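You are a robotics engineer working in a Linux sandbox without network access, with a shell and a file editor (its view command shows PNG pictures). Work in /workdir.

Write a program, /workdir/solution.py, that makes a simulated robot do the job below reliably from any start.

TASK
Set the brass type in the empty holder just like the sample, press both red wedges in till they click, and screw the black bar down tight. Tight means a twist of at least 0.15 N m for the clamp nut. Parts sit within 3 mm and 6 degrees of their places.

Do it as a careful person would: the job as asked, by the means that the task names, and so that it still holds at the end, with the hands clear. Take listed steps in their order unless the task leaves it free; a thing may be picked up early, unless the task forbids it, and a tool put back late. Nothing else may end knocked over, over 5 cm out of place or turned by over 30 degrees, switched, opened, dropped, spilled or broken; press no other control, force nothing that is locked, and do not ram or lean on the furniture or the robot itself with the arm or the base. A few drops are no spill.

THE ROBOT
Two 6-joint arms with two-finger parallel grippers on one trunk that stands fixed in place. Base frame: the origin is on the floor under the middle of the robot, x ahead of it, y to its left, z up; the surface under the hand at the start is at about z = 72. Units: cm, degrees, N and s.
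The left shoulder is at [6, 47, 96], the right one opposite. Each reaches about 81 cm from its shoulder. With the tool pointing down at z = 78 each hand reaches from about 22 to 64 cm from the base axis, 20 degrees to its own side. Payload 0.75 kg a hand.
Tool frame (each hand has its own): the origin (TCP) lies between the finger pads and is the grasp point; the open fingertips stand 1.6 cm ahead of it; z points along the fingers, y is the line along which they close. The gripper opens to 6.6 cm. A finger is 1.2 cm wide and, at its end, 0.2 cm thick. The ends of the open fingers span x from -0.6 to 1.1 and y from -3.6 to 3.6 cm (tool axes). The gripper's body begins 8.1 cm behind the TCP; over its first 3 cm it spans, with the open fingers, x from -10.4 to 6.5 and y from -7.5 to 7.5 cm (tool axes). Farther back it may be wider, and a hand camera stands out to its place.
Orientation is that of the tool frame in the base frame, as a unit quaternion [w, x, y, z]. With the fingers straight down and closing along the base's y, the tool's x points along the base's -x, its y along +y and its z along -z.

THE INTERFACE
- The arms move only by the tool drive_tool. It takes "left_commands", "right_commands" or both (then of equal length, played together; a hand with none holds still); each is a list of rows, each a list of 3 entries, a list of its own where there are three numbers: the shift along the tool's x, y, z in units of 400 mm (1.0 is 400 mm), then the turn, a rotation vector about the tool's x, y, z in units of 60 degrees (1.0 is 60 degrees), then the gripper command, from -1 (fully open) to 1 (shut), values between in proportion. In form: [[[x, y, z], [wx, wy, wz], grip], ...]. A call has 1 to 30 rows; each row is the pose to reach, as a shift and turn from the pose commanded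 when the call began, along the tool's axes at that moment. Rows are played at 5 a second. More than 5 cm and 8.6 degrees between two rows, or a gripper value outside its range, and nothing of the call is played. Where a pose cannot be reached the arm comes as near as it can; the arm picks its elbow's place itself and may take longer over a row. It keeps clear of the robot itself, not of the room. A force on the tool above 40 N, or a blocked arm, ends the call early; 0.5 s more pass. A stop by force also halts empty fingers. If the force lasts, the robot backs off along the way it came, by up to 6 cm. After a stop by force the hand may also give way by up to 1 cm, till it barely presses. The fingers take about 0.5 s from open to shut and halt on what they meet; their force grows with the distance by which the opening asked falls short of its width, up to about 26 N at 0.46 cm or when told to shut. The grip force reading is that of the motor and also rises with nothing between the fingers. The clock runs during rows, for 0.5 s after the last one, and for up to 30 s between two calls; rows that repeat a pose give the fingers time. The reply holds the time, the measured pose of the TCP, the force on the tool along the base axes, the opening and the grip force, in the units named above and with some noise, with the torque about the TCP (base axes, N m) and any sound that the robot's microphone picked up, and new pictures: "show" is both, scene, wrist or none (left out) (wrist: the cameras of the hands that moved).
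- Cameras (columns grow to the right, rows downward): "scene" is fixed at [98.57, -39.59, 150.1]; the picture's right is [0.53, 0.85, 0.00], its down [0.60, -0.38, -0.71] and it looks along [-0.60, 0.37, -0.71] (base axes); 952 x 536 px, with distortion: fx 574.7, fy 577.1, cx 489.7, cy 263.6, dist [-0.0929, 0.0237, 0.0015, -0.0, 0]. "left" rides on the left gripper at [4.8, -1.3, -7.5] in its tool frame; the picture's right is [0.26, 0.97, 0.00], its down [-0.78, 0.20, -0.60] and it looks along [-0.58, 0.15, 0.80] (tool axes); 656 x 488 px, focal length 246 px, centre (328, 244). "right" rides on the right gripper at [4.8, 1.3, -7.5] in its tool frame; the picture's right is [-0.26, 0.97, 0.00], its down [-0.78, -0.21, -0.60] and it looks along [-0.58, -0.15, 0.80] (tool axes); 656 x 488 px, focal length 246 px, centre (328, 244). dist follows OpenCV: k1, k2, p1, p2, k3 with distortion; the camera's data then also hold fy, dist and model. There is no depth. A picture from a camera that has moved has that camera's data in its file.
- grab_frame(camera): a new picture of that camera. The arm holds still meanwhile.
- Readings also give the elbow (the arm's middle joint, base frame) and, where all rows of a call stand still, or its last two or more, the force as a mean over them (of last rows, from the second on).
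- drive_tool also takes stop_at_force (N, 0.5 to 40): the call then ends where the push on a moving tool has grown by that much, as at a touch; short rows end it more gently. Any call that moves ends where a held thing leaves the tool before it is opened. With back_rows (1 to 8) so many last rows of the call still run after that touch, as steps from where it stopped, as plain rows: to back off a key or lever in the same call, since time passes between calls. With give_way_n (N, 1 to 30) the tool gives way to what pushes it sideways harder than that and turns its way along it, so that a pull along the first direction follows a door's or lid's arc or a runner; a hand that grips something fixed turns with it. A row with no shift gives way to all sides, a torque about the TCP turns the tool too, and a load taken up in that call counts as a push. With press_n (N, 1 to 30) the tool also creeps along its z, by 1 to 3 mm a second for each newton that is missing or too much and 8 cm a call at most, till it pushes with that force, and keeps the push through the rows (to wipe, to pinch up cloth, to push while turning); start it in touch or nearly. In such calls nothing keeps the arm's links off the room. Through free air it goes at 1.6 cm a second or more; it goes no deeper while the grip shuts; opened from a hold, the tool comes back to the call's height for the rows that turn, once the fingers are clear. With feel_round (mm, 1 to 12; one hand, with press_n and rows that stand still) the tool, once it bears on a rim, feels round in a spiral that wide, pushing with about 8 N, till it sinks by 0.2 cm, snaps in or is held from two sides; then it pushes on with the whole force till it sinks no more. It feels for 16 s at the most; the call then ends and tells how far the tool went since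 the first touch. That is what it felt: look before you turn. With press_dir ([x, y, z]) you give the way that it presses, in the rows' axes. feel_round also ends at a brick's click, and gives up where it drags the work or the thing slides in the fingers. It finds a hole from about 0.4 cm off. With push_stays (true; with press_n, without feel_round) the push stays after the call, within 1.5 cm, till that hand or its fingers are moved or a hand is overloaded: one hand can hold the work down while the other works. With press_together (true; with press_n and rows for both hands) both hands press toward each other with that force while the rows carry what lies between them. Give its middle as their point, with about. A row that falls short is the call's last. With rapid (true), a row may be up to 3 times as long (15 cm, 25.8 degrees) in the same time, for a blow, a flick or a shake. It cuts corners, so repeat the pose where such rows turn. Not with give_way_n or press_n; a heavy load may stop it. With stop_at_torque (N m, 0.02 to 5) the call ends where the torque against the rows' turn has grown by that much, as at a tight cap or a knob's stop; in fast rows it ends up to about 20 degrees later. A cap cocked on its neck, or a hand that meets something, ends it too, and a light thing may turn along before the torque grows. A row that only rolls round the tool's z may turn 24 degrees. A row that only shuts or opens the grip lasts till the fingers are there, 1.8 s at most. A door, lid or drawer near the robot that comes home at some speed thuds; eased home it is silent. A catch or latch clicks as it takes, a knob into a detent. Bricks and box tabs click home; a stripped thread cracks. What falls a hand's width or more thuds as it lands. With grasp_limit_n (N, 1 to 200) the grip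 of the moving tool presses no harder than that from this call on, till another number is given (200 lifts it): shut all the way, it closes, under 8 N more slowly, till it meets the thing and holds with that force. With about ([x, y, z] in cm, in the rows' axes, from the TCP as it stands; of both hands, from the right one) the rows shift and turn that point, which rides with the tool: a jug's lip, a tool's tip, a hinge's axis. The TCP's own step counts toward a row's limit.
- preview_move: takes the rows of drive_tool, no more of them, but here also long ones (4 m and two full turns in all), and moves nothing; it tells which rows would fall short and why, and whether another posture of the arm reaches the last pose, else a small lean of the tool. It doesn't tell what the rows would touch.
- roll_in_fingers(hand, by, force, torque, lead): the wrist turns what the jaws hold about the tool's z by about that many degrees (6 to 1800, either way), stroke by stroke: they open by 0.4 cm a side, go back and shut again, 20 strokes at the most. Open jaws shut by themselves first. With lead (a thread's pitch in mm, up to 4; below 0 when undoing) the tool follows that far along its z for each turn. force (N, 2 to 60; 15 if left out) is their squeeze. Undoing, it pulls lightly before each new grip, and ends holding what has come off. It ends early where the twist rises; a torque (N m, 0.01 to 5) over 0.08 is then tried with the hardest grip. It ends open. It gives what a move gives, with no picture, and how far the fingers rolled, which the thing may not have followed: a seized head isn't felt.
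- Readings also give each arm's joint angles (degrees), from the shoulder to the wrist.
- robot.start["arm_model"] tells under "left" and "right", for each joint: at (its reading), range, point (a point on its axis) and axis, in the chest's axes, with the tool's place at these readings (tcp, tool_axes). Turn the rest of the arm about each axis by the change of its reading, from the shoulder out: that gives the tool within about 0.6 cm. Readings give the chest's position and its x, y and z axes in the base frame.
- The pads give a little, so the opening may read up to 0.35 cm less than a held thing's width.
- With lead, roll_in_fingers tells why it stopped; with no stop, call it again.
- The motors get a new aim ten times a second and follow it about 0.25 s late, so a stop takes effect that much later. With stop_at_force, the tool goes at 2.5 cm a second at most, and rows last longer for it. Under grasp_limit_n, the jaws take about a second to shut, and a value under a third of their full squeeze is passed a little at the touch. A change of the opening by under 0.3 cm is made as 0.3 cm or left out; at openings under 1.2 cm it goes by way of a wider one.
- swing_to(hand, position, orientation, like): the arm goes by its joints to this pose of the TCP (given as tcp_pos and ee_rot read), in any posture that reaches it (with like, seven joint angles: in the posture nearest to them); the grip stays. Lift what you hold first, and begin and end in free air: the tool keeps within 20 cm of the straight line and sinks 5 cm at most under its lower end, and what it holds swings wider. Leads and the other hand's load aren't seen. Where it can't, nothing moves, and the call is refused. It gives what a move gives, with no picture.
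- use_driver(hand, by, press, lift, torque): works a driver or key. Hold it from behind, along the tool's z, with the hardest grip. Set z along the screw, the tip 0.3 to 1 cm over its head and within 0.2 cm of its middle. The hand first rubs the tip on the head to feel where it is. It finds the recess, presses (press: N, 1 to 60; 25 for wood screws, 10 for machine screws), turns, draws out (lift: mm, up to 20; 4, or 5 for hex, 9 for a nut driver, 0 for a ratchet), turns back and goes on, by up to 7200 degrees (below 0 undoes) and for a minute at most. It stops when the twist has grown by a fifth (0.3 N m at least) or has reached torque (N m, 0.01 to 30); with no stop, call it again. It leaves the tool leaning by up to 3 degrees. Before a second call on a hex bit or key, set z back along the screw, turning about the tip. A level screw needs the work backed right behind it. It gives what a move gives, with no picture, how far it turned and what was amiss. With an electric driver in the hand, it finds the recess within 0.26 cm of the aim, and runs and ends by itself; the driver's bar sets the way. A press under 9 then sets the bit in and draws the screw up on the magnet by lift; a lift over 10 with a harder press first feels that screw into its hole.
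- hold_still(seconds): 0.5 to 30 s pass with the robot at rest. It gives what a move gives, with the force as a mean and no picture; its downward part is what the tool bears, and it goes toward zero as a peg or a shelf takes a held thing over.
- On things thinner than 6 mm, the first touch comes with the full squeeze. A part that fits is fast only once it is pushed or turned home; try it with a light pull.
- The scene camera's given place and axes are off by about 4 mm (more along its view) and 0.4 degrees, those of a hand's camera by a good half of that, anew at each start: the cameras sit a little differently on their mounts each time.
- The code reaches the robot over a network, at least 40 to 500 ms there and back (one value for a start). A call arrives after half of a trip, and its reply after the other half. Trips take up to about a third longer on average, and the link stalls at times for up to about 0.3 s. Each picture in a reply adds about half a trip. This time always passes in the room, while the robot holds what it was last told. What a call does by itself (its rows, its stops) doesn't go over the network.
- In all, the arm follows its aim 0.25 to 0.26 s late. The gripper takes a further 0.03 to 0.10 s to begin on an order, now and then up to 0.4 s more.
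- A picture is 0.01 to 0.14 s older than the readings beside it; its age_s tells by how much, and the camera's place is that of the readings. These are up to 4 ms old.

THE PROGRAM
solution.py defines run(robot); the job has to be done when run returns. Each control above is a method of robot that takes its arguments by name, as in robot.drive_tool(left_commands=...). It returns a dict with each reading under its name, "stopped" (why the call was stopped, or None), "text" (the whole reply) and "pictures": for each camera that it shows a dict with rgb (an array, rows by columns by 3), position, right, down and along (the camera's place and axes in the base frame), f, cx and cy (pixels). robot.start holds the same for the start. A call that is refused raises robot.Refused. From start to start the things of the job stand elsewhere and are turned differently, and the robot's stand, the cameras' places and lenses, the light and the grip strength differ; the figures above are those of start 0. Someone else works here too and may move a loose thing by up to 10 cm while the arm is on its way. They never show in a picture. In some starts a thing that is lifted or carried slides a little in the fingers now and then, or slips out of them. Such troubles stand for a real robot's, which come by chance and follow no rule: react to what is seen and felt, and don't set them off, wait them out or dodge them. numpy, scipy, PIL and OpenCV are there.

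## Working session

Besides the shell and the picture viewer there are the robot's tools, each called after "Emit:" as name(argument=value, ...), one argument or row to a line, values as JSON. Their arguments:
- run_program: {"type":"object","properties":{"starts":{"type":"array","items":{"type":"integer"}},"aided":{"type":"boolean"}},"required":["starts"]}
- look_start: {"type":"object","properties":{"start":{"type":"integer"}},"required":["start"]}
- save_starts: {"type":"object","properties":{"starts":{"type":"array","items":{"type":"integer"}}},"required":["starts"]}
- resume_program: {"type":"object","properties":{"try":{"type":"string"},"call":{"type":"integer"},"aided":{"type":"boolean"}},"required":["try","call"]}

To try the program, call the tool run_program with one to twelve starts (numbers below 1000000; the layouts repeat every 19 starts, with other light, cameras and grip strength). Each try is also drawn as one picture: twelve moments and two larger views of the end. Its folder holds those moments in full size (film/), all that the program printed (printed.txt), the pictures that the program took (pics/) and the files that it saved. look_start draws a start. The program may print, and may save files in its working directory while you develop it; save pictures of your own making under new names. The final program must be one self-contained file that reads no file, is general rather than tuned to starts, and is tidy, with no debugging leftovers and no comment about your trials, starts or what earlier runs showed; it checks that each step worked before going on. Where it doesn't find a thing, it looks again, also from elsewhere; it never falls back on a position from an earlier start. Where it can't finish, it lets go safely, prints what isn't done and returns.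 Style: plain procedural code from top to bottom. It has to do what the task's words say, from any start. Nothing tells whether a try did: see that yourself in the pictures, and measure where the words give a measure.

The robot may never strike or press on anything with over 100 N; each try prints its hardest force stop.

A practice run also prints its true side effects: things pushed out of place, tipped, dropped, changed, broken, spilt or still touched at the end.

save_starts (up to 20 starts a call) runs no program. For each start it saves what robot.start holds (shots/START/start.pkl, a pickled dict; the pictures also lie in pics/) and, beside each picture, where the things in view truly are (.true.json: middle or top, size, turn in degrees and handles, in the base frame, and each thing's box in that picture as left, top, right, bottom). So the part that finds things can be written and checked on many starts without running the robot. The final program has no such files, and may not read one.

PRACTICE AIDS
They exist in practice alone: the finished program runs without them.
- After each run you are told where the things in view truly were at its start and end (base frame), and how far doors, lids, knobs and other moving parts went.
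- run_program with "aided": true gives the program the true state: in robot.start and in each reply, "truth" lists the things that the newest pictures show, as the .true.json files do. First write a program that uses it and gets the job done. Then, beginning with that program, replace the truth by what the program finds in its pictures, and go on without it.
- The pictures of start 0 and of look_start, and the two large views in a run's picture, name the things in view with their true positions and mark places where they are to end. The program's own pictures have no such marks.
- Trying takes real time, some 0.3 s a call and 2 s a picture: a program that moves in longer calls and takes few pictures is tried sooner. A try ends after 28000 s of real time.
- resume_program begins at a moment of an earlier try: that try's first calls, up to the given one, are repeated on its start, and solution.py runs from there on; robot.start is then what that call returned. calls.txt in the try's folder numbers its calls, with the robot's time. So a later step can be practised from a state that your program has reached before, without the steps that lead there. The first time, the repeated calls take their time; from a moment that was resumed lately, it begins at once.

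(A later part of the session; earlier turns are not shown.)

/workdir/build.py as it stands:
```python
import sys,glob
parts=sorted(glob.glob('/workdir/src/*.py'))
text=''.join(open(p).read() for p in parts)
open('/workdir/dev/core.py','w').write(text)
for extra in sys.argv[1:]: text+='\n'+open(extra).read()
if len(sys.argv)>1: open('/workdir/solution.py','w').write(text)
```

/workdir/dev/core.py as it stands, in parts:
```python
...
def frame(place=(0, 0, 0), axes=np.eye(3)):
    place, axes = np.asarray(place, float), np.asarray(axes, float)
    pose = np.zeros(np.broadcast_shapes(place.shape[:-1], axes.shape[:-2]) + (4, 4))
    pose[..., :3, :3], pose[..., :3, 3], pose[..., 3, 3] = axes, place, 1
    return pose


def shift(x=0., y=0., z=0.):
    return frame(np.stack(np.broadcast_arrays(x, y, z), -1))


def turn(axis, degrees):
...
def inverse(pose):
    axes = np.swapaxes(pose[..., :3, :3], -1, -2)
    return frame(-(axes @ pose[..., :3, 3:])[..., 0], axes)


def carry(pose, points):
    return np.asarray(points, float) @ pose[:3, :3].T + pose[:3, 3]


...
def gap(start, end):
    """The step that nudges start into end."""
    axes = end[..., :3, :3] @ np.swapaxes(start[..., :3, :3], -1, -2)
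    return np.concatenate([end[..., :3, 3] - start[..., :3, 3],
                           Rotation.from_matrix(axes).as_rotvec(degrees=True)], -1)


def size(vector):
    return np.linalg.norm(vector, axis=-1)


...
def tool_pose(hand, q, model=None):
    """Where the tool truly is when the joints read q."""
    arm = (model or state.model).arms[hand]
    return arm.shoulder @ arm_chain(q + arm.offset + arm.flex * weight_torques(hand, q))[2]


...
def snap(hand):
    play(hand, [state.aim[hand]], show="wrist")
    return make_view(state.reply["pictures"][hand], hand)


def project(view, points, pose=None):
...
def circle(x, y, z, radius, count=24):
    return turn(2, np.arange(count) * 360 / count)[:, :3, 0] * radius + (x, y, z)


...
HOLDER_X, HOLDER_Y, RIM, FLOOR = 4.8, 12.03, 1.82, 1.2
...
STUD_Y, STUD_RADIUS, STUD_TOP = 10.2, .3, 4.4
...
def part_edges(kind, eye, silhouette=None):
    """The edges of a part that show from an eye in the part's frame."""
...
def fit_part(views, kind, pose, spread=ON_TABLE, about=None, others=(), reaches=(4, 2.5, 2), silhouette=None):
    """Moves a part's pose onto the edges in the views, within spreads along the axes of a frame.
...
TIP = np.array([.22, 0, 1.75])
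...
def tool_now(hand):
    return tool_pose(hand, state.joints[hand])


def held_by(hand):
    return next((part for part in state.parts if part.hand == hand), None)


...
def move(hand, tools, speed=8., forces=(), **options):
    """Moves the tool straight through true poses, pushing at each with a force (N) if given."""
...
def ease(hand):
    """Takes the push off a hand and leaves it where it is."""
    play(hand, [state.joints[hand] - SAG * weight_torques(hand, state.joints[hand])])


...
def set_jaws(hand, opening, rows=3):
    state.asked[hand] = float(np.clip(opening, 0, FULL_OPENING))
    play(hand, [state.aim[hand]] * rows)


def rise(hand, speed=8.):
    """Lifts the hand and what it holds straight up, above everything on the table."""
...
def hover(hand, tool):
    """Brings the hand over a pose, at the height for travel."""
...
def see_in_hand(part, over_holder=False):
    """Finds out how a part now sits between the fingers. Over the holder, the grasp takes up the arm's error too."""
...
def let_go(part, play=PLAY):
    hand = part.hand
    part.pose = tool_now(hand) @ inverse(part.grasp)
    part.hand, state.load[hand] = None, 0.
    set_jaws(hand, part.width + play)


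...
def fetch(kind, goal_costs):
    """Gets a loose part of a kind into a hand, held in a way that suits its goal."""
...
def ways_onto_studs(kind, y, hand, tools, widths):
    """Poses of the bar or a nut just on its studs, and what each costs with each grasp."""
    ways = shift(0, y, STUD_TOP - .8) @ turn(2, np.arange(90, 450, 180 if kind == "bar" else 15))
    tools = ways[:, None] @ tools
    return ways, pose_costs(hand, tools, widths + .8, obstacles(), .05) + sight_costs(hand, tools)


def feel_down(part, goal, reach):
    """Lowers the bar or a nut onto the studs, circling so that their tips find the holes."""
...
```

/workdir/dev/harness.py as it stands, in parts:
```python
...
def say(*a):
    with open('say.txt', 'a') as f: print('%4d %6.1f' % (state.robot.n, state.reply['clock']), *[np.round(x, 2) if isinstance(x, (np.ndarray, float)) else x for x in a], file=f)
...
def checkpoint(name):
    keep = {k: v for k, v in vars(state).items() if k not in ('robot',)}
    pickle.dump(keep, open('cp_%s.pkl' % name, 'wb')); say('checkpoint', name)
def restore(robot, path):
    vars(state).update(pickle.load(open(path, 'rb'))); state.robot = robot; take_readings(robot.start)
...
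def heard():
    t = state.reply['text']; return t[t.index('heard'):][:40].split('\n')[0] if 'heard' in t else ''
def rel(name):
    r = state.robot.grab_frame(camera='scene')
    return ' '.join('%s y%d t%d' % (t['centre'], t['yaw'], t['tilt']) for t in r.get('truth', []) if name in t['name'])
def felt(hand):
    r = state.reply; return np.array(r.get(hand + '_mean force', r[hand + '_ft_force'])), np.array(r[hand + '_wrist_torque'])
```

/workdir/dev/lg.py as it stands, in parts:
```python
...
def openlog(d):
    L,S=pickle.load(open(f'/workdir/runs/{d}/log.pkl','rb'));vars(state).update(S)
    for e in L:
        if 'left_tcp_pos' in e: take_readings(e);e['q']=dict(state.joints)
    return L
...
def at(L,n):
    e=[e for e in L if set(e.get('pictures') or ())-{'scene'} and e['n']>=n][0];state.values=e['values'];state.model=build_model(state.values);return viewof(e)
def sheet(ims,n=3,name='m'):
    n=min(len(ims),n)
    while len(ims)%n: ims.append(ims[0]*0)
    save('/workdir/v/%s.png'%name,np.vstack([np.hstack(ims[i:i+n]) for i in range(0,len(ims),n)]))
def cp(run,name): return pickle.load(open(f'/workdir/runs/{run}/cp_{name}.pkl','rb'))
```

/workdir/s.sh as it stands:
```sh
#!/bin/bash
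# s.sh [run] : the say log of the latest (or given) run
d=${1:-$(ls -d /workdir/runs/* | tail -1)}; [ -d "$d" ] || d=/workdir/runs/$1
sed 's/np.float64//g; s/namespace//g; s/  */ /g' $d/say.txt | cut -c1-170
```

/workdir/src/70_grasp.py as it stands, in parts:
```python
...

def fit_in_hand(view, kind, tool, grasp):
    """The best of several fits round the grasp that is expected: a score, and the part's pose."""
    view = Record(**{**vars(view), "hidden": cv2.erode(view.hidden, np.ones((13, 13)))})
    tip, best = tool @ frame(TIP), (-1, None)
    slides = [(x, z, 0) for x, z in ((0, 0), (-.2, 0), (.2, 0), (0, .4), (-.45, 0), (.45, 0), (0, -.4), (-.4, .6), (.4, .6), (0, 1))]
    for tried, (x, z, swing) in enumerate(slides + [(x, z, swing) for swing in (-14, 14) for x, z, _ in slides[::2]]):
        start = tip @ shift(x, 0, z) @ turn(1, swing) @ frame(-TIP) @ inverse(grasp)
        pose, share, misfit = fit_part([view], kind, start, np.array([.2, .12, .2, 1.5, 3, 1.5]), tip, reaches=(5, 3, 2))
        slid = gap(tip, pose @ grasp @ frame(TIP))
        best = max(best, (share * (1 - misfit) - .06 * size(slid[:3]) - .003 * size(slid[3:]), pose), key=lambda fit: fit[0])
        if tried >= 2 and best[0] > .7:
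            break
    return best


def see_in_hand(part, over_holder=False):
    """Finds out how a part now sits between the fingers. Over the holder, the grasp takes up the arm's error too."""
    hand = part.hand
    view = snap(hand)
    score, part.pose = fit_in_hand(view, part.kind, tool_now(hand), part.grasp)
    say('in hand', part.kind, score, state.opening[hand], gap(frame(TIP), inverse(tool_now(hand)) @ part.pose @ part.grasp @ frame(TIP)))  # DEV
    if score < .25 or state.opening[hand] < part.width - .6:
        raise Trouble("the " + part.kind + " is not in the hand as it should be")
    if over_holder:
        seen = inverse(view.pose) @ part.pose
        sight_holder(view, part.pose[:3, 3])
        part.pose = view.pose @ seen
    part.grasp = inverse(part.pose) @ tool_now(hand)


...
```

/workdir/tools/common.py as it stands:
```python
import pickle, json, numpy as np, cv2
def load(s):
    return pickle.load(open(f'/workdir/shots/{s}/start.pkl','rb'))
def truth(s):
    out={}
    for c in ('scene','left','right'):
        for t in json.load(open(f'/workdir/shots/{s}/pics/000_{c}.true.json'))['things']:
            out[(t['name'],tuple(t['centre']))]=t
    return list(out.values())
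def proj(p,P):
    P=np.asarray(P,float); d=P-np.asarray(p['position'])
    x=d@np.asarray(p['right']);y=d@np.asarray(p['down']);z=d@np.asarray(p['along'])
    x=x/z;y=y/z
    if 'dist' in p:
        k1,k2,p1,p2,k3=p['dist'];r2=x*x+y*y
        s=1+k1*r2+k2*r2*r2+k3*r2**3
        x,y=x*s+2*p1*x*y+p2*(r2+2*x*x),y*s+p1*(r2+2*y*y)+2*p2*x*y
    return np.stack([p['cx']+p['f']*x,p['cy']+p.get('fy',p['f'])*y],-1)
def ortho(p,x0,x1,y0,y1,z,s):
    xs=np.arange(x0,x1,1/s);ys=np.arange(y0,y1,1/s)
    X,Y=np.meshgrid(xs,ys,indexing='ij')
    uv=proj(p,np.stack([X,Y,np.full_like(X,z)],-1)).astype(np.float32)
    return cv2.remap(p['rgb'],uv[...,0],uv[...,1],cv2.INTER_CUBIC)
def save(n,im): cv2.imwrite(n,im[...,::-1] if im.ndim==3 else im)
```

```bash
cd /workdir && cat src/80_rows.py src/90_clamp.py dev/harness.py dev/e5.py dev/e7.py dev/lg.py dev/show.py dev/layouts.py dev/t24.py
```

```text
# ---------------------------------------------------------------- the rows of type

def read_sample():
    """The places of all types in the holder, row by row, as the sample shows them."""
    points = carry(state.sample, np.vstack([grid(x, x, -7, 6, FLOOR + GLYPH_TOP, 1)[0] for x in (-ROW_X, ROW_X)]))
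    x, y = state.sample[:2, 3]
    weights, letters = np.ones(len(points)), []
    for _ in range(8):
        view, shown = look(points, weights, 19)
        weights *= 1 - .7 * shown
        for find in spot_faces(view, list(GLYPHS), FLOOR, (x - 7, x + 7, y - 11, y + 11)):
            find.place = carry(inverse(state.sample), find.pose[:3, 3])
            same = [old for old in letters if size(old.place - find.place) < 1.2]
            if abs(abs(find.place[0]) - ROW_X) < 1.2 and all(old.match < find.match for old in same):
                letters = [old for old in letters if size(old.place - find.place) >= 1.2] + [find]
        slots, whole = [], True
        for row_x in (ROW_X, -ROW_X):
            row = sorted((find for find in letters if find.place[0] * row_x > 0), key=lambda find: find.place[1])
            widths = np.array([WIDTH[find.kind] for find in row])
            places = np.cumsum(widths) - widths / 2 - CHANNEL_END
            whole &= abs(2 * CHANNEL_END - widths.sum() - WIDTH["wedge"]) < .6 and all(find.match > .8 for find in row)
            whole = whole and np.ptp(places - [find.place[1] for find in row]) < .45
            slots += [Record(kind=find.kind, x=row_x, y=place, part=None,
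                             yaw=90 * np.sign((inverse(state.sample) @ find.pose)[1, 0])) for find, place in zip(row, places)]
        if whole:
            return slots
    raise Trouble("the sample could not be read")


def leaning(slot, lean, y, inward=0., lift=0., yaw=None):
    """A type's pose in its channel, tipped over one edge of its foot, which lies by the wall."""
    side = np.sign(lean) or 1
    edge = shift(slot.x + side * (CHANNEL_HALF - .06 - FOOT_TOP * np.sin(np.radians(abs(lean))) - inward), y, FLOOR + lift)
    return edge @ turn(1, lean) @ shift(-side * FOOT_HALF) @ turn(2, slot.yaw if yaw is None else yaw)


def ways_into_row(slot, hand, tools, widths, part=None):
    """Ways to bring a type into its place, and what each costs with each grasp."""
    boxes = obstacles(part)
    slim = [(pose, half - (0, .2 * (abs(pose[0, 3] - slot.x) < .5 and pose[2, 3] > RIM), 0)) for pose, half in boxes]
    ways, costs = [], []
    for yaw in (slot.yaw, -slot.yaw)[:1 + (slot.kind == "flower")]:
        for lean in (-16, -24, 16):
            for ahead in (.6, 1.2):
                entry = pose_costs(hand, leaning(slot, lean, slot.y + ahead, .6, .3, yaw) @ tools, widths, boxes) + ahead
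                some = np.flatnonzero(np.isfinite(entry) & (widths == 2 * BODY_HALF))
                for rest, short in itertools.product(np.sign(lean) * np.array([0, 6, 11]), (0, ahead)):
                    last = leaning(slot, rest, slot.y + short, yaw=yaw) @ tools[some]
                    cost = np.full(len(tools), np.inf)
                    cost[some] = entry[some] / 2 + pose_costs(hand, last, widths[some], slim, 0) / 2 + abs(rest) / 12 + 5 * short
                    ways.append(Record(yaw=yaw, lean=lean, ahead=ahead, rest=rest, short=short))
                    costs.append(cost)
    return ways, np.array(costs)


def set_type(slot):
    part = fetch(slot.kind, lambda hand, tools, widths: ways_into_row(slot, hand, tools, widths)[1].min(0))
    hand = part.hand
    for stage in range(2):
        ways, costs = ways_into_row(slot, hand, part.grasp[None], np.array([part.width]))
        if np.isfinite(costs.min()) or not stage:
            way = ways[costs.argmin()]
        if not stage:
            hover(hand, leaning(slot, way.lean, slot.y + way.ahead, .6, .3, way.yaw) @ part.grasp)
            see_in_hand(part)
    say('way', way, float(costs.min()))  # DEV
    side = np.sign(way.lean)
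    entry = leaning(slot, way.lean, slot.y + way.ahead, .6, .35, way.yaw) @ part.grasp
    move(hand, [shift(z=2.) @ entry, entry])
    say('entry', gap(entry @ inverse(part.grasp), tool_now(hand) @ inverse(part.grasp)))  # DEV
    poses = [leaning(slot, way.lean, slot.y + way.ahead, 0, .3, way.yaw), leaning(slot, way.lean, slot.y + way.ahead, yaw=way.yaw),
             leaning(slot, way.rest, slot.y + way.ahead, yaw=way.yaw)]
    move(hand, [pose @ part.grasp for pose in poses], 4., [(2 * side, 0, 0), (2 * side, 0, -3), (side, 0, -3)])
    say('down', gap(poses[-1], tool_now(hand) @ inverse(part.grasp)))  # DEV
    last = leaning(slot, way.rest, slot.y + way.short, yaw=way.yaw)
    move(hand, [last @ part.grasp] * 2, 4., [(0, 0, 0), (0, 0 if way.short else -4, -1)], rest=2)
    say('slid', gap(last, tool_now(hand) @ inverse(part.grasp)), np.array(state.reply[hand + '_mean force']))  # DEV
    ease(hand)
    let_go(part)
    rise(hand)
    state.asked[hand] = FULL_OPENING
    set_jaws(hand, FULL_OPENING, 2)
    part.placed, part.pose, slot.part = True, leaning(slot, 0, slot.y + way.short, yaw=way.yaw), part
    view = snap(hand)
    if sight_camera(view, ((5, 3), (3, 2)), obstacles()):
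        calibrate()
    pose, share, count = fit_part([view], part.kind, part.pose, np.array([.3, .4, .2, 3, 5, 3]), others=obstacles(part),
                                  reaches=(10, 6, 3, 2), silhouette=CONTRAST)
    say('placed', slot.kind, gap(leaning(slot, 0, slot.y, yaw=way.yaw), pose), share, count)  # DEV


def ways_for_wedge(x, hand, tools, widths):
    boxes = [(pose, half - (0, .2 * (abs(pose[0, 3] - x) < .5 and pose[2, 3] > RIM), 0)) for pose, half in obstacles()]
    ways, costs, some = [], [], np.flatnonzero(widths == 2 * WEDGE_HALF)
    for yaw, lean in itertools.product((-90, 90), (0, -6, -12, -18)):
        ways.append(shift(x - WEDGE_HALF, 6.05, FLOOR) @ turn(1, lean) @ shift(WEDGE_HALF) @ turn(2, yaw))
        costs.append(np.full(len(tools), np.inf))
        costs[-1][some] = pose_costs(hand, ways[-1] @ tools[some], widths[some], boxes, 0) + abs(lean) / 6
    return ways, np.array(costs)


# ---------------------------------------------------------------- the bar and its nuts

BAR_SEAT, NUT_SEAT = RIM, RIM + BAR_TOP


def ways_onto_studs(kind, y, hand, tools, widths):
    """Poses of the bar or a nut just on its studs, and what each costs with each grasp."""
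    ways = shift(0, y, STUD_TOP - .8) @ turn(2, np.arange(90, 450, 180 if kind == "bar" else 15))
    tools = ways[:, None] @ tools
    return ways, pose_costs(hand, tools, widths + .8, obstacles(), .05) + sight_costs(hand, tools)


def feel_down(part, goal, reach):
    """Lowers the bar or a nut onto the studs, circling so that their tips find the holes."""
    hand, phase = part.hand, state.random.uniform(0, 7, 2)
    angles, depths = np.arange(14) * 1.1, np.linspace(.95, .25, 14)
    yaws = np.sin(.62 * angles + phase[1]) * 5 * reach * (part.kind == "bar")
    steps = np.c_[reach * np.cos(angles + phase[0]), reach * np.sin(angles + phase[0]), depths, 0 * yaws, 0 * yaws, yaws]
    move(hand, [shift(z=1.2) @ goal @ part.grasp], 6.)
    move(hand, list(nudged(goal, steps) @ part.grasp) + [goal @ part.grasp], 5.5 * reach, rest=2)


def plan_stroke(y, without):
    """A hand, and its poses along the longest turn that it can give a nut at the foot of a stud."""
    best, boxes = (0, None, None), obstacles(without)
    for hand, tilt in itertools.product(HANDS, np.arange(-45, 46, 7.5)):
        tools = turn(2, -np.arange(0, 540, 7.5)) @ turn(1, 180 + tilt) @ frame(-TIP)
        low, high = (shift(0, y, level + .75) @ tools for level in (NUT_SEAT, STUD_TOP))
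        costs = np.maximum(*(pose_costs(hand, poses, 2 * NUT_RADIUS + 1, boxes, .05) for poses in (low, high)))
        costs[1:][abs(np.diff(joints_for(hand, low), axis=0)).max(1) > 20] = np.inf
        for first, count in itertools.product(range(48), range(4, 22)):
            score = count / (count + 12) / (1 + costs[first:first + count + 1].max() / 6)
            if score > best[0]:
                best = (score, hand, shift(0, y, .75) @ tools[first:first + count + 1])
    if not best[0]:
        raise Trouble("no hand can turn the nut")
    return best[1:]

# ================= dev harness
import pickle, time, traceback, os, sys
LOG = []
class Spy:
    def __init__(self, robot):
        self.r = robot; self.start = robot.start; self.Refused = robot.Refused; self.n = 0; self.tag = ''
    def __getattr__(self, name):
        def call(**kw):
            r = getattr(self.r, name)(**kw); self.n += 1
            e = {k: v for k, v in r.items() if k != 'pictures'}
            e['pictures'] = {c: {k: (cv2.imencode('.png', v, [cv2.IMWRITE_PNG_COMPRESSION, 1])[1] if k == 'rgb' else v) for k, v in p.items()} for c, p in (r.get('pictures') or {}).items()}
            e.update(name=name, n=self.n, tag=self.tag, kw={k: v for k, v in kw.items() if not k.endswith('commands')},
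                     moved=[k[:-9] for k in kw if k.endswith('commands')], rows=max([len(v) for k, v in kw.items() if k.endswith('commands')] + [0]),
                     aim0=dict(state.aim), values=state.values.copy(), load=dict(state.load), asked=dict(state.asked))
            if LOG: LOG[-1]['aim'] = dict(state.aim)
            LOG.append(e); return r
        return call
def say(*a):
    with open('say.txt', 'a') as f: print('%4d %6.1f' % (state.robot.n, state.reply['clock']), *[np.round(x, 2) if isinstance(x, (np.ndarray, float)) else x for x in a], file=f)
def dump():
    if LOG: LOG[-1]['aim'] = dict(state.aim)
    keep = {k: v for k, v in vars(state).items() if k not in ('robot',)}
    pickle.dump((LOG, keep), open('log.pkl', 'wb'))
def checkpoint(name):
    keep = {k: v for k, v in vars(state).items() if k not in ('robot',)}
    pickle.dump(keep, open('cp_%s.pkl' % name, 'wb')); say('checkpoint', name)
def restore(robot, path):
    vars(state).update(pickle.load(open(path, 'rb'))); state.robot = robot; take_readings(robot.start)
def run(robot):
    np.set_printoptions(linewidth=200, suppress=True)
    try: main(Spy(robot))
    except Exception:
        print(traceback.format_exc()[-900:])
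    finally: dump()
def start_up(robot):
    begin(robot)
    state.parts, state.random, state.numbers = [], np.random.default_rng(0), iter(range(10000))
    _, state.sample = spot_holder(state.scene, np.eye(4), True)
    state.sample_boxes = [box(state.sample, (-5.3, -12.6, 0), (5.3, 12.6, 1.9)), box(state.sample, (-4.1, -11.8, 0), (4.1, 11.8, 4.6))]
    for h in HANDS:
        reset_aim(h)
        sight_camera(make_view(robot.start['pictures'][h], h), ((22, 0), (5, 0), (3, 3)))
    calibrate()
def truth_of(name):
    r = state.robot.grab_frame(camera='scene')
    return [(t['centre'], t['yaw'], t['tilt']) for t in r.get('truth', []) if name in t['name']]
def heard():
    t = state.reply['text']; return t[t.index('heard'):][:40].split('\n')[0] if 'heard' in t else ''
def rel(name):
    r = state.robot.grab_frame(camera='scene')
    return ' '.join('%s y%d t%d' % (t['centre'], t['yaw'], t['tilt']) for t in r.get('truth', []) if name in t['name'])
def felt(hand):
    r = state.reply; return np.array(r.get(hand + '_mean force', r[hand + '_ft_force'])), np.array(r[hand + '_wrist_torque'])
def main(robot):
    restore(robot, '/workdir/runs/010_start0/cp_survey.pkl')
    robot.tag = 'sample'
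    state.slots = read_sample(); say([(s.kind, s.x, round(s.y, 2), s.yaw) for s in state.slots])
    for i, slot in enumerate(state.slots):
        checkpoint('slot%d' % i)
        robot.tag = 'type%d' % i; t0 = time.time()
        set_type(slot); say('time', time.time() - t0)
    checkpoint("rows")
def count(kind): return sum(p.kind == kind for p in state.parts)
def trials(kind, y, n):
    part = fetch(kind, lambda hand, tools, widths: ways_onto_studs(kind, y, hand, tools, widths)[1].min(0)); hand = part.hand
    ways, costs = ways_onto_studs(kind, y, hand, part.grasp[None], np.array([part.width])); goal = ways[costs.argmin()]
    hover(hand, goal @ part.grasp); see_in_hand(part, True); checkpoint(kind)
    for k in range(n + 8):
        r = (.08, .15)[k % 2]
        feel_down(part, goal, r); h = heard(); f = felt(hand); z = (tool_now(hand) @ inverse(part.grasp))[2, 3]
        see_in_hand(part, True); tops = carry(part.pose, [(-STUD_Y, 0, 0), (STUD_Y, 0, 0)] if kind == 'bar' else [(0, 0, 0)])[:, 2]
        say('TRY', kind, r, float(z), tops, gap(goal, part.pose), h, *f, rel(kind)[-30:])
        if k >= n - 1 and tops.max() < STUD_TOP - .25: break
        move(hand, [shift(z=1.9) @ tool_now(hand)], 4.); see_in_hand(part, True)
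    ease(hand); let_go(part, .8); h = heard(); rise(hand); set_jaws(hand, 6.6); snap(hand); part.placed = True; say('released', h, rel(kind))
    return part
def main(robot):
    start_up(robot)
    survey(lambda: count('bar') and count('nut') > 1, np.array([-8, -20, 2.]))
    for hand in HANDS: take_stock(look(grid(0, 0, -10, 10, 2, 2)[0], np.ones(11), 20, [hand])[0])
    checkpoint('survey')
    trials('bar', 0, 8).pose = shift(z=RIM) @ turn(2, 90)
    checkpoint('nuts')
    trials('nut', -STUD_Y, 1).pose = shift(0, -STUD_Y, NUT_SEAT)
    checkpoint('screw')
import sys,pickle,time; sys.path[:0]=['/workdir/dev','/workdir/tools']
from core import *; import core
from common import save
np.set_printoptions(linewidth=200,suppress=True,precision=2)
def openlog(d):
    L,S=pickle.load(open(f'/workdir/runs/{d}/log.pkl','rb'));vars(state).update(S)
    for e in L:
        if 'left_tcp_pos' in e: take_readings(e);e['q']=dict(state.joints)
    return L
def viewof(e,h=None,model=True):
    h=h or [c for c in e['pictures'] if c!='scene'][0];p=dict(e['pictures'][h]);p['rgb']=cv2.imdecode(p['rgb'],1)
    if h=='scene':
        v=make_view(p);v.pose=state.model.scene;return v
    take_readings(e);state.load=dict(e['load']);return make_view(p,h)
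def overlay(v,kind,poses,c,half=50,k=4):
    x0,y0=np.clip(np.round(c).astype(int)-half,0,np.array(v.image.shape[1::-1])-2*half)
    im=cv2.resize(v.image[y0:y0+2*half,x0:x0+2*half],None,fx=k,fy=k,interpolation=cv2.INTER_CUBIC).clip(0,255).astype(np.uint8)
    for pose,col in zip(poses,[(0,255,0),(0,255,255),(255,255,0),(255,0,255)]):
        e=part_edges(kind,carry(inverse(pose),v.pose[:3,3]))
        for p in project(v,carry(pose,e[:,:3])): cv2.circle(im,tuple(((p-[x0,y0]+.5)*k).astype(int)),1,col,-1)
    return im
def at(L,n):
    e=[e for e in L if set(e.get('pictures') or ())-{'scene'} and e['n']>=n][0];state.values=e['values'];state.model=build_model(state.values);return viewof(e)
def sheet(ims,n=3,name='m'):
    n=min(len(ims),n)
    while len(ims)%n: ims.append(ims[0]*0)
    save('/workdir/v/%s.png'%name,np.vstack([np.hstack(ims[i:i+n]) for i in range(0,len(ims),n)]))
def cp(run,name): return pickle.load(open(f'/workdir/runs/{run}/cp_{name}.pkl','rb'))
"""show.py run n1 n2 ... : crops of wrist pictures nearest after these calls"""
from lg import *
L=openlog(sys.argv[1]);ims=[]
for a in sys.argv[2:]:
    e=[e for e in L if set(e.get('pictures') or ())-{'scene'} and e['n']>=int(a)][0];v=viewof(e);ims.append(cv2.resize(v.image[40:300,170:490],None,fx=1.5,fy=1.5,interpolation=cv2.INTER_CUBIC).clip(0,255).astype(np.uint8));cv2.putText(ims[-1],str(e['n']),(5,25),0,.8,(0,255,0),2)
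n=min(len(ims),3)
while len(ims)%n: ims.append(ims[0]*0)
save('/workdir/v/m.png',np.vstack([np.hstack(ims[i:i+n]) for i in range(0,len(ims),n)]))
from lg import *
import json
NAMES={'clamp bar':'bar','red wedge':'wedge','clamp nut':'nut','flower type':'flower'}
class R:
    def __init__(s,st): s.start=st
def true_things(n):
    seen=[]
    for cam in ('scene','left','right'):
        for t in json.load(open(f'/workdir/shots/{n}/pics/000_{cam}.true.json'))['things']:
            if not any(o['name']==t['name'] and size(np.subtract(o['centre'],t['centre']))<.5 for o in seen): seen.append(t)
    return seen
def load(n):
    st=pickle.load(open(f'/workdir/shots/{n}/start.pkl','rb'));begin(R(st))
    state.parts, state.random = [], np.random.default_rng(0)
    _, state.sample = spot_holder(state.scene, np.eye(4), True)
    state.sample_boxes = [box(state.sample, (-5.3, -12.6, 0), (5.3, 12.6, 1.9)), box(state.sample, (-4.1, -11.8, 0), (4.1, 11.8, 4.6))]
    site=inverse(nudged(state.site,state.values[:6]))
    for t in true_things(n):
        kind=NAMES.get(t['name']) or (t['name'][7].upper() if t['name'].startswith('letter') else None)
        if not kind: continue
        c=carry(site,t['centre'])*(1,1,0);pose=frame(c)@turn(2,t['yaw'])
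        if kind=='wedge' and t['tilt']>45: pose=pose@turn(2,180)@resting_poses('wedge')[1]
        state.parts.append(Record(kind=kind,pose=pose,hand=None,placed=False,up=pose[:3,2],truth=t))
def slots():
    out=[]
    for x,row in ((ROW_X,['K','E','E','P','S','flower']),(-ROW_X,['W','A','R','M','flower'])):
        w=np.array([WIDTH[k] for k in row])
        out+=[Record(kind=k,x=x,y=y,yaw=-90,part=None) for k,y in zip(row,np.cumsum(w)-w/2-CHANNEL_END)]
    return out
def fill():
    for s in slots():
        p=next((p for p in state.parts if p.kind==s.kind and not p.placed),None)
        if p is None: p=Record(kind=s.kind,hand=None);state.parts.append(p)
        p.placed=True;p.pose=leaning(s,0,s.y)
from layouts import *
def chain(p,goal,direct=True):
    out='';pose=p.pose
    for i in range(4):
        t0=time.time();pl=plan_grasp(p,goal,direct);direct=True
        out+='%s%.0f%s%s>'%(pl.hand[0],pl.cost,'R'*(pl.play<1),'(%.0fs)'%(time.time()-t0)*(time.time()-t0>6))
        if pl.stop is None: break
        p.pose=pl.stop
    return out[:-1]
for n in map(int,sys.argv[1:]):
    load(n);line='%2d'%n
    goals={'wedge':lambda h,t,w:ways_for_wedge(X,h,t,w)[1].min(0),'bar':lambda h,t,w:ways_for_bar(h,t,w)[1].min(0),'nut':lambda h,t,w:ways_for_nut(Y,h,t,w)[1].min(0)}
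    rows=[b for s in slots() for b in part_boxes(s.kind,leaning(s,0,s.y))];X=ROW_X;Y=STUD_Y
    for p in state.parts:
        if p.kind in goals and taking_costs(p,grasps(p.kind),boxes=obstacles(p)+rows).min()>3:
            pl=plan_grasp(p,goals[p.kind],False);line+=' aside:%s%.0f%s'%(p.kind[0],pl.cost,'R'*(pl.play<1))
            if pl.stop is not None: p.pose=pl.stop
    for s in slots():
        p=next(p for p in state.parts if p.kind==s.kind and not p.placed)
        line+=' '+s.kind[0]+':'+chain(p,lambda h,t,w:ways_into_row(s,h,t,w)[1].min(0));p.placed=True;p.pose=leaning(s,0,s.y)
    for X,p in zip((ROW_X,-ROW_X),[p for p in state.parts if p.kind=='wedge']):
        line+=' w:'+chain(p,goals['wedge']);p.placed=True;p.pose=shift(X,6.05,FLOOR)@turn(2,90)
    p=[p for p in state.parts if p.kind=='bar'][0];line+=' b:'+chain(p,goals['bar']);p.placed=True;p.pose=shift(z=RIM)@turn(2,90)
    for Y,p in zip((STUD_Y,-STUD_Y),[p for p in state.parts if p.kind=='nut']):
        line+=' n:'+chain(p,goals['nut']);p.placed=True;p.pose=shift(0,Y,NUT_SEAT)
        try: h,t=plan_stroke(Y,p);line+='[%s%d/%d]'%(h[0],np.degrees(np.arccos(-t[0,2,2])),7.5*(len(t)-1))
        except Trouble: line+='[X]'
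    print(line,flush=True)
```

View /workdir/start0/pics/000_scene.png

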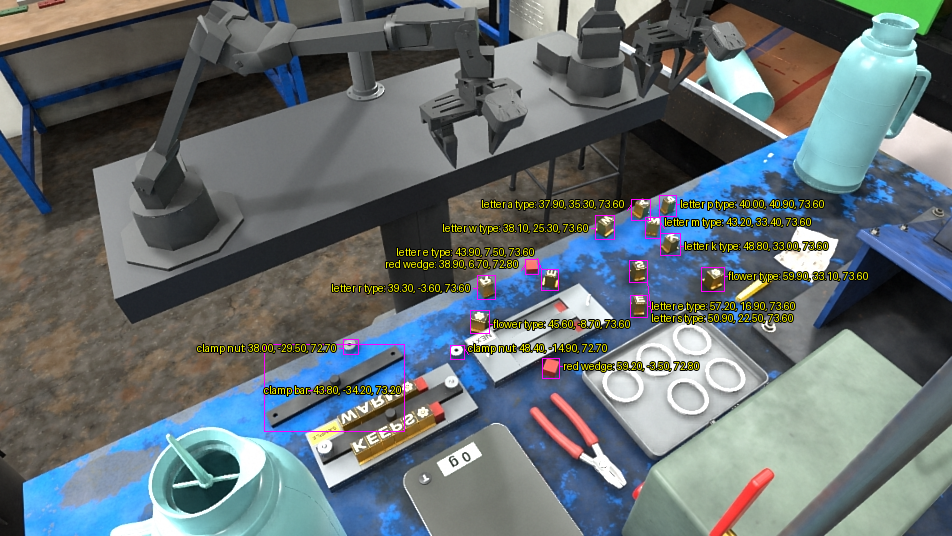

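```bash
cd /workdir && ls runs; ./s.sh 020_start3 | tail -40; ls runs/020_start3; cat runs/020_start3/printed.txt | tail -30
```

```text
002_start1
003_start0
004_start0
005_start0
005_start1
005_start2
005_start3
006_start0
006_start14
006_start3
006_start7
007_start0
007_start3
007_start7
008_start0
009_start0
010_start0
011_start0
012_start0
013_start0
014_start0
015_start0
016_start0
017_start0
018_start0
019_start1
019_start3
020_start1
020_start3
 19 58.5 checkpoint survey
 19 58.5 plan bar right 1.54 [ -7.85 -27.49 -0. -0.06 0. 93.05] tilt 29.98 False
 27 77.3 in hand bar 0.67 1.54 [ 0.01 -0.07 0.04 0.13 0.65 -0.3 ]
 27 77.3 holder 0.99 [-0.21 -0. -0.04 -0.08 0.04 0.02]
 27 77.3 checkpoint bar
 30 86.4 in hand bar 0.68 1.54 [-0.03 -0.06 0.02 -0.46 0.58 -0.21]
 30 86.4 holder 0.98 [-0.05 -0. -0.01 -0.01 0. -0.04]
 31 86.4 TRY bar 0.08 3.57 [3.47 3.6 ] [-0.06 0.03 -0.07 0.38 -0.71 0.07] [-2.15 -1.35 -3.46] [ 0. -0.03 -0.2 ] [57.4, -6.1, 76.7] y-90 t1
 33 90.4 in hand bar 0.65 1.54 [ 0.06 -0.01 -0.01 0.84 3.81 -0.84]
 33 90.4 holder 1.0 [-0.01 -0. 0.03 -0.04 -0.02 -0.01]
 36 98.7 in hand bar 0.53 1.54 [-0.21 0. 0.18 0.47 9.26 -1.09]
 36 98.7 holder 0.99 [-0.02 -0.04 -0.03 -0.03 -0. -0.03]
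 37 98.7 TRY bar 0.15 3.37 [1.87 4.51] [-0.27 -0.01 -0.41 7.49 -4.39 1.26] [-4.8 -2.72 -3.15] [ 0.01 0.08 -0.1 ] [57.2, -6.1, 76.5] y-88 t7
 39 102.7 in hand bar 0.54 1.54 [ 0.06 0.11 -0.16 1.87 -0.85 -1.03]
 39 102.7 holder 0.99 [-0.02 0. 0.03 0.01 -0.08 -0.04]
 42 112.4 in hand bar 0.57 1.54 [ 0.29 0.02 -0.16 2.18 4.14 0.31]
 42 112.4 holder 1.0 [ 0.04 -0.01 -0.02 -0. 0. -0.09]
 43 112.4 TRY bar 0.08 3.11 [2.6 4.14] [ 0.03 0. -0.23 4.35 -0.18 0.53] [ 1.94 1.7 -1.95] [-0.1 0.02 -0.05] [57.4, -6.1, 76.3] y-90 t8
 45 116.5 in hand bar 0.43 1.54 [ 0.11 0.05 0.03 2. 2.55 -1.08]
 45 116.5 holder 1.0 [ 0. -0.02 0.02 -0.03 -0. -0.07]
calls.txt
cp_bar.pkl
cp_survey.pkl
film
film.png
log.pkl
pics
printed.txt
say.txt
solution.py
Traceback (most recent call last):
  File "solution.py", line 1497, in run
    try: main(Spy(robot))
         ~~~~^^^^^^^^^^^^
  File "solution.py", line 1540, in main
    trials('bar', 0, 8).pose = shift(z=RIM) @ turn(2, 90)
    ~~~~~~^^^^^^^^^^^^^
  File "solution.py", line 1528, in trials
    feel_down(part, goal, r); h = heard(); f = felt(hand); z = (tool_now(hand) @ inverse(part.grasp))[2, 3]
    ~~~~~~~~~^^^^^^^^^^^^^^^
  File "solution.py", line 1446, in feel_down
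    move(hand, [shift(z=1.2) @ goal @ part.grasp], 6.)
    ~~~~^^^^^^^^^^^^^^^^^^^^^^^^^^^^^^^^^^^^^^^^^^^^^^
  File "solution.py", line 921, in move
    raise Trouble("a pose is out of reach")
<run_path>.Trouble: a pose is out of reach
```

```bash
cd /workdir && cat > dev/e8.py <<'EOF'
def main(robot):
    restore(robot, '/workdir/runs/020_start3/cp_bar.pkl')
    part = held_by('right') or held_by('left'); hand = part.hand
    ways, costs = ways_onto_studs('bar', 0, hand, part.grasp[None], np.array([part.width])); goal = ways[costs.argmin()]
    feel_down(part, goal, .08); see_in_hand(part, True); say('bar', carry(part.pose, [(-STUD_Y, 0, 0), (STUD_Y, 0, 0)])[:, 2], rel('bar'))
    ease(hand); let_go(part, .8); h = heard(); rise(hand); set_jaws(hand, 6.6); snap(hand); part.placed = True; say('released', h, rel('bar'))
    part.pose = shift(z=RIM) @ turn(2, 90)
    checkpoint('nuts')
    y = -STUD_Y
    part = fetch('nut', lambda hand, tools, widths: ways_onto_studs('nut', y, hand, tools, widths)[1].min(0)); hand = part.hand
    ways, costs = ways_onto_studs('nut', y, hand, part.grasp[None], np.array([part.width])); goal = ways[costs.argmin()]
    hover(hand, goal @ part.grasp); see_in_hand(part, True); say(rel('nut')); checkpoint('nut')
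    for k in range(4):
        feel_down(part, goal, .1); h = heard(); f = felt(hand); z = (tool_now(hand) @ inverse(part.grasp))[2, 3]
        g = part.grasp
        see_in_hand(part, True)
        say('TRY', float(z), gap(goal, part.pose), h, *f, rel('nut'))
        checkpoint('try%d' % k)
        part.grasp = g
        if z < STUD_TOP - .3: break
        move(hand, [shift(z=1.2) @ tool_now(hand)], 4.); see_in_hand(part, True)
EOF
python build.py dev/harness.py dev/e8.py; sed -n 25,32p runs/020_start3/calls.txt | cut -c1-150
```

```text
25 73.3 s drive_tool
26 76.3 s drive_tool
27 77.3 s drive_tool
28 79.5 s drive_tool
29 85.3 s drive_tool
30 86.4 s drive_tool
31 87.4 s grab_frame
32 89.4 s drive_tool
```

Emit:
resume_program(
  try="020_start3",
  call=27,
  aided=true,
)

```text
start 3: the program ran to its end; ended at 166 s after 44 calls; force stops 0; side effects: ty nut1 is still touched; picture: runs/021_start3/film.png
truly, at the start (base frame, cm): letter k type middle [47.2, -6.5, 73.6], turned -32.0 degrees; letter e type middle [45.5, -1.2, 73.6], turned 123.0 degrees; letter e type middle [46.1, 28.8, 73.6], turned -161.0 degrees; letter p type middle [41.9, 22.2, 73.6], turned -179.0 degrees; letter s type middle [50.7, 24.7, 73.6], turned 175.0 degrees; flower type middle [58.2, 16.1, 73.6], turned -18.0 degrees; letter w type middle [57.1, 32.5, 73.6], turned 178.0 degrees; letter a type middle [63.9, 17.3, 73.6], turned -30.0 degrees; letter r type middle [58.9, 21.6, 73.6], turned -71.0 degrees; letter m type middle [48.9, 33.8, 73.6], turned 38.0 degrees; flower type middle [47.4, 6.4, 73.6], turned -66.0 degrees; clamp bar middle [49.6, -33.4, 73.2], turned -87.0 degrees; red wedge middle [57.9, 10.7, 72.8], turned 41.0 degrees; clamp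 nut middle [45.6, -14.2, 72.7], turned 94.0 degrees; red wedge middle [45.3, 11.1, 72.8], turned -165.0 degrees; clamp nut middle [44.8, -30.7, 72.7], turned -20.0 degrees
truly, at the end (base frame, cm): letter k type middle [47.2, -6.5, 73.6], turned -32.0 degrees; letter e type middle [45.5, -1.2, 73.6], turned 123.0 degrees; letter e type middle [46.1, 28.8, 73.6], turned -161.0 degrees; letter p type middle [41.9, 22.2, 73.6], turned -179.0 degrees; letter s type middle [50.7, 24.7, 73.6], turned 175.0 degrees; flower type middle [58.2, 16.1, 73.6], turned -18.0 degrees; letter w type middle [57.1, 32.5, 73.6], turned 178.0 degrees; letter a type middle [63.9, 17.3, 73.6], turned -30.0 degrees; letter r type middle [58.9, 21.6, 73.6], turned -71.0 degrees; letter m type middle [48.9, 33.8, 73.6], turned 38.0 degrees; flower type middle [47.4, 6.4, 73.6], turned -66.0 degrees; clamp bar middle [57.7, -5.8, 76.4], turned -89.0 degrees; red wedge middle [57.9, 10.7, 72.8], turned 41.0 degrees; clamp nut middle [45.6, -14.2, 72.7], turned 94.0 degrees; red wedge middle [45.3, 11.1, 72.8], turned -165.0 degrees; clamp nut middle [57.8, -16.0, 78.8], turned -76.0 degrees
```

```bash
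cd /workdir && ./s.sh 021_start3; cat runs/021_start3/printed.txt | tail; cd dev; python show.py 021_start3 3 10 19 25 31 43
```

```text
 3 85.8 in hand bar 0.63 1.54 [-0.16 -0.02 -0.08 -1.9 -1.27 -2.29]
 3 85.8 holder 0.97 [-0.04 -0.01 -0.04 -0.02 -0.01 -0.03]
 4 85.8 bar [4.34 3.53] [57.6, -6.0, 77.1] y-89 t3
 10 93.7 released [57.6, -5.9, 76.4] y-89 t7
 10 93.7 checkpoint nuts
 10 93.7 plan nut right 1.41 [-12.78 -24.76 0. -0. 0.01 -0. ] tilt 22.5 False
 12 99.0 plan nut right 1.42 [-13.57 -17.89 0. 0.02 0. 0.03] tilt 22.52 False
 19 113.2 in hand nut 0.51 2.05 [-0.01 0.01 -0.07 0.02 -0.32 0.01]
 19 113.2 holder 0.99 [-0.06 0.03 -0.04 -0.09 0.05 -0.03]
 20 113.2 [45.6, -14.2, 72.7] y94 t0 [57.6, -16.4, 78.6] y-81 t1
 20 113.2 checkpoint nut
 23 123.7 in hand nut 0.84 2.05 [ 0.02 -0.06 0.01 -0.09 -0.34 -0.05]
 23 123.7 holder 0.99 [-0.01 -0. -0.04 -0.05 0.01 -0.02]
 24 123.7 TRY 5.37 [ 0.7 0.48 1.81 0.9 -1.67 -0.06] [-3.84 -2.51 11.05] [0.07 0.17 0.01] [45.6, -14.2, 72.7] y94 t0 [58.1, -15.8, 78.0] y-78 t7
 24 123.7 checkpoint try0
 26 127.3 in hand nut 0.86 2.05 [-0.01 -0.06 0.07 -0.07 -0.69 -0.02]
 26 127.3 holder 0.99 [-0.04 0. 0.02 -0.08 0.02 0.04]
 29 136.8 in hand nut 0.89 2.04 [-0.01 -0.03 -0.03 0.07 -1.18 0.04]
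 29 136.8 holder 0.99 [ 0.03 0.01 -0.04 -0.01 -0.01 -0.03]
 30 136.8 TRY 5.3 [ 0.63 0.36 1.75 0.21 -0.98 0.02] [-1.41 -0.56 11.64] [0.02 0.17 0. ] [45.6, -14.2, 72.7] y94 t0 [58.1, -15.9, 78.0] y-77 t7
 30 136.8 checkpoint try1
 32 140.4 in hand nut 0.87 2.04 [-0.02 -0.03 -0.01 0.03 -0.65 0.02]
 32 140.4 holder 0.98 [-0.02 0.01 0.05 -0.07 0. 0.02]
 35 149.7 in hand nut 0.91 2.04 [ 0.02 -0.02 -0.07 0.08 -0.8 0.04]
 35 149.7 holder 0.99 [-0. -0.01 -0.03 -0.03 0. 0.02]
 36 149.7 TRY 5.25 [ 0.64 0.37 1.75 0.6 -0.99 -0.21] [-3.87 -2. 11.86] [ 0.03 0.05 -0.01] [45.6, -14.2, 72.7] y94 t0 [58.1, -15.9, 78.0] y-77 t7
 36 149.7 checkpoint try2
 38 153.2 in hand nut 0.92 2.04 [ 0.01 -0.02 -0.02 0.07 -0.61 0.03]
 38 153.2 holder 0.98 [-0.01 -0.01 0.05 -0.03 0.03 -0.04]
 41 162.6 in hand nut 0.92 2.04 [ 0.01 -0.01 -0.08 0.12 -0.79 0.06]
 41 162.6 holder 1.0 [ 0. 0.01 -0.03 -0. 0. -0.02]
 42 162.6 TRY 5.23 [ 0.58 0.34 1.75 0.52 -0.97 0. ] [-2.55 -1.07 12.68] [0.13 0.08 0.04] [45.6, -14.2, 72.7] y94 t0 [58.0, -15.9, 78.0] y-77 t7
 42 162.6 checkpoint try3
 44 166.2 in hand nut 0.93 2.04 [-0. -0.01 -0.04 0.07 -0.62 0.03]
 44 166.2 holder 1.0 [-0. -0.02 0.05 -0.06 0.01 -0. ]
```

```bash
cd /workdir && python - <<'EOF'
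import re
p='src/70_grasp.py';s=open(p).read()
old=s[s.index('def fit_in_hand'):s.index('def see_in_hand')]
new='''def fit_in_hand(view, kind, tool, grasp):
    """The best of several fits round the grasp that is expected: a score, and the part's pose."""
    view = Record(**{**vars(view), "hidden": cv2.erode(view.hidden, np.ones((13, 13)))})
    tip, best = tool @ frame(TIP), (-1, None)
    about, spread, swings = tip, np.array([.2, .12, .2, 1.5, 3, 1.5]), (-14, 14)
    if kind == "bar":
        about, spread, swings = frame(tip[:3, 3], (tool @ inverse(grasp))[:3, :3]), np.array([.15, .15, .1, .2, 1.5, 1.5]), ()
    slides = [(x, z, 0) for x, z in ((0, 0), (-.2, 0), (.2, 0), (0, .4), (-.45, 0), (.45, 0), (0, -.4), (-.4, .6), (.4, .6), (0, 1))]
    for tried, (x, z, swing) in enumerate(slides + [(x, z, swing) for swing in swings for x, z, _ in slides[::2]]):
        start = tip @ shift(x, 0, z) @ turn(1, swing) @ frame(-TIP) @ inverse(grasp)
        pose, share, misfit = fit_part([view], kind, start, spread, about, reaches=(5, 3, 2))
        slid = gap(tip, pose @ grasp @ frame(TIP))
        best = max(best, (share * (1 - misfit) - .06 * size(slid[:3]) - .003 * size(slid[3:]), pose), key=lambda fit: fit[0])
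        if tried >= 2 and best[0] > .7:
            break
    return best


'''
open(p,'w').write(s.replace(old,new))
EOF
python build.py; cat > dev/t26.py <<'EOF'
from lg import *
core.say=lambda *a:None
ims=[]
for run,ns in (('020_start3',(27,33)),('020_start1',(30,)),('021_start3',(3,))):
    L=openlog(run);S=cp(run if run[:3]=='020' else '020_start3','bar');part=[p for p in S['parts'] if p.hand][0]
    for n in ns:
        v=at(L,n);tool=tool_pose(part.hand,v.joints)
        sc,pose=fit_in_hand(v,'bar',tool,part.grasp);print(run,n,sc,gap(np.eye(4),pose))
        im=cv2.resize(v.image[:330],None,fx=1.3,fy=1.3,interpolation=cv2.INTER_CUBIC).clip(0,255).astype(np.uint8)
        e=part_edges('bar',carry(inverse(pose),v.pose[:3,3]))
        for p in project(v,carry(pose,e[:,:3])): cv2.circle(im,tuple(((p+.5)*1.3).astype(int)),1,(0,255,0),-1)
        ims.append(im)
sheet(ims,2)
EOF
cd dev && python t26.py
```

```text
020_start3 27 0.6826002007150145 [-0.4  -0.09  5.19  0.07  0.28 90.74]
020_start3 33 0.6343913544279259 [-0.34  0.05  4.67  2.36 -1.59 91.52]
020_start1 30 0.7002499923177301 [ -0.18  -0.17   5.44   5.12   3.85 -91.87]
021_start3 3 0.568531731260223 [ 0.09 -0.13  4.03 -2.68  1.85 90.95]
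```

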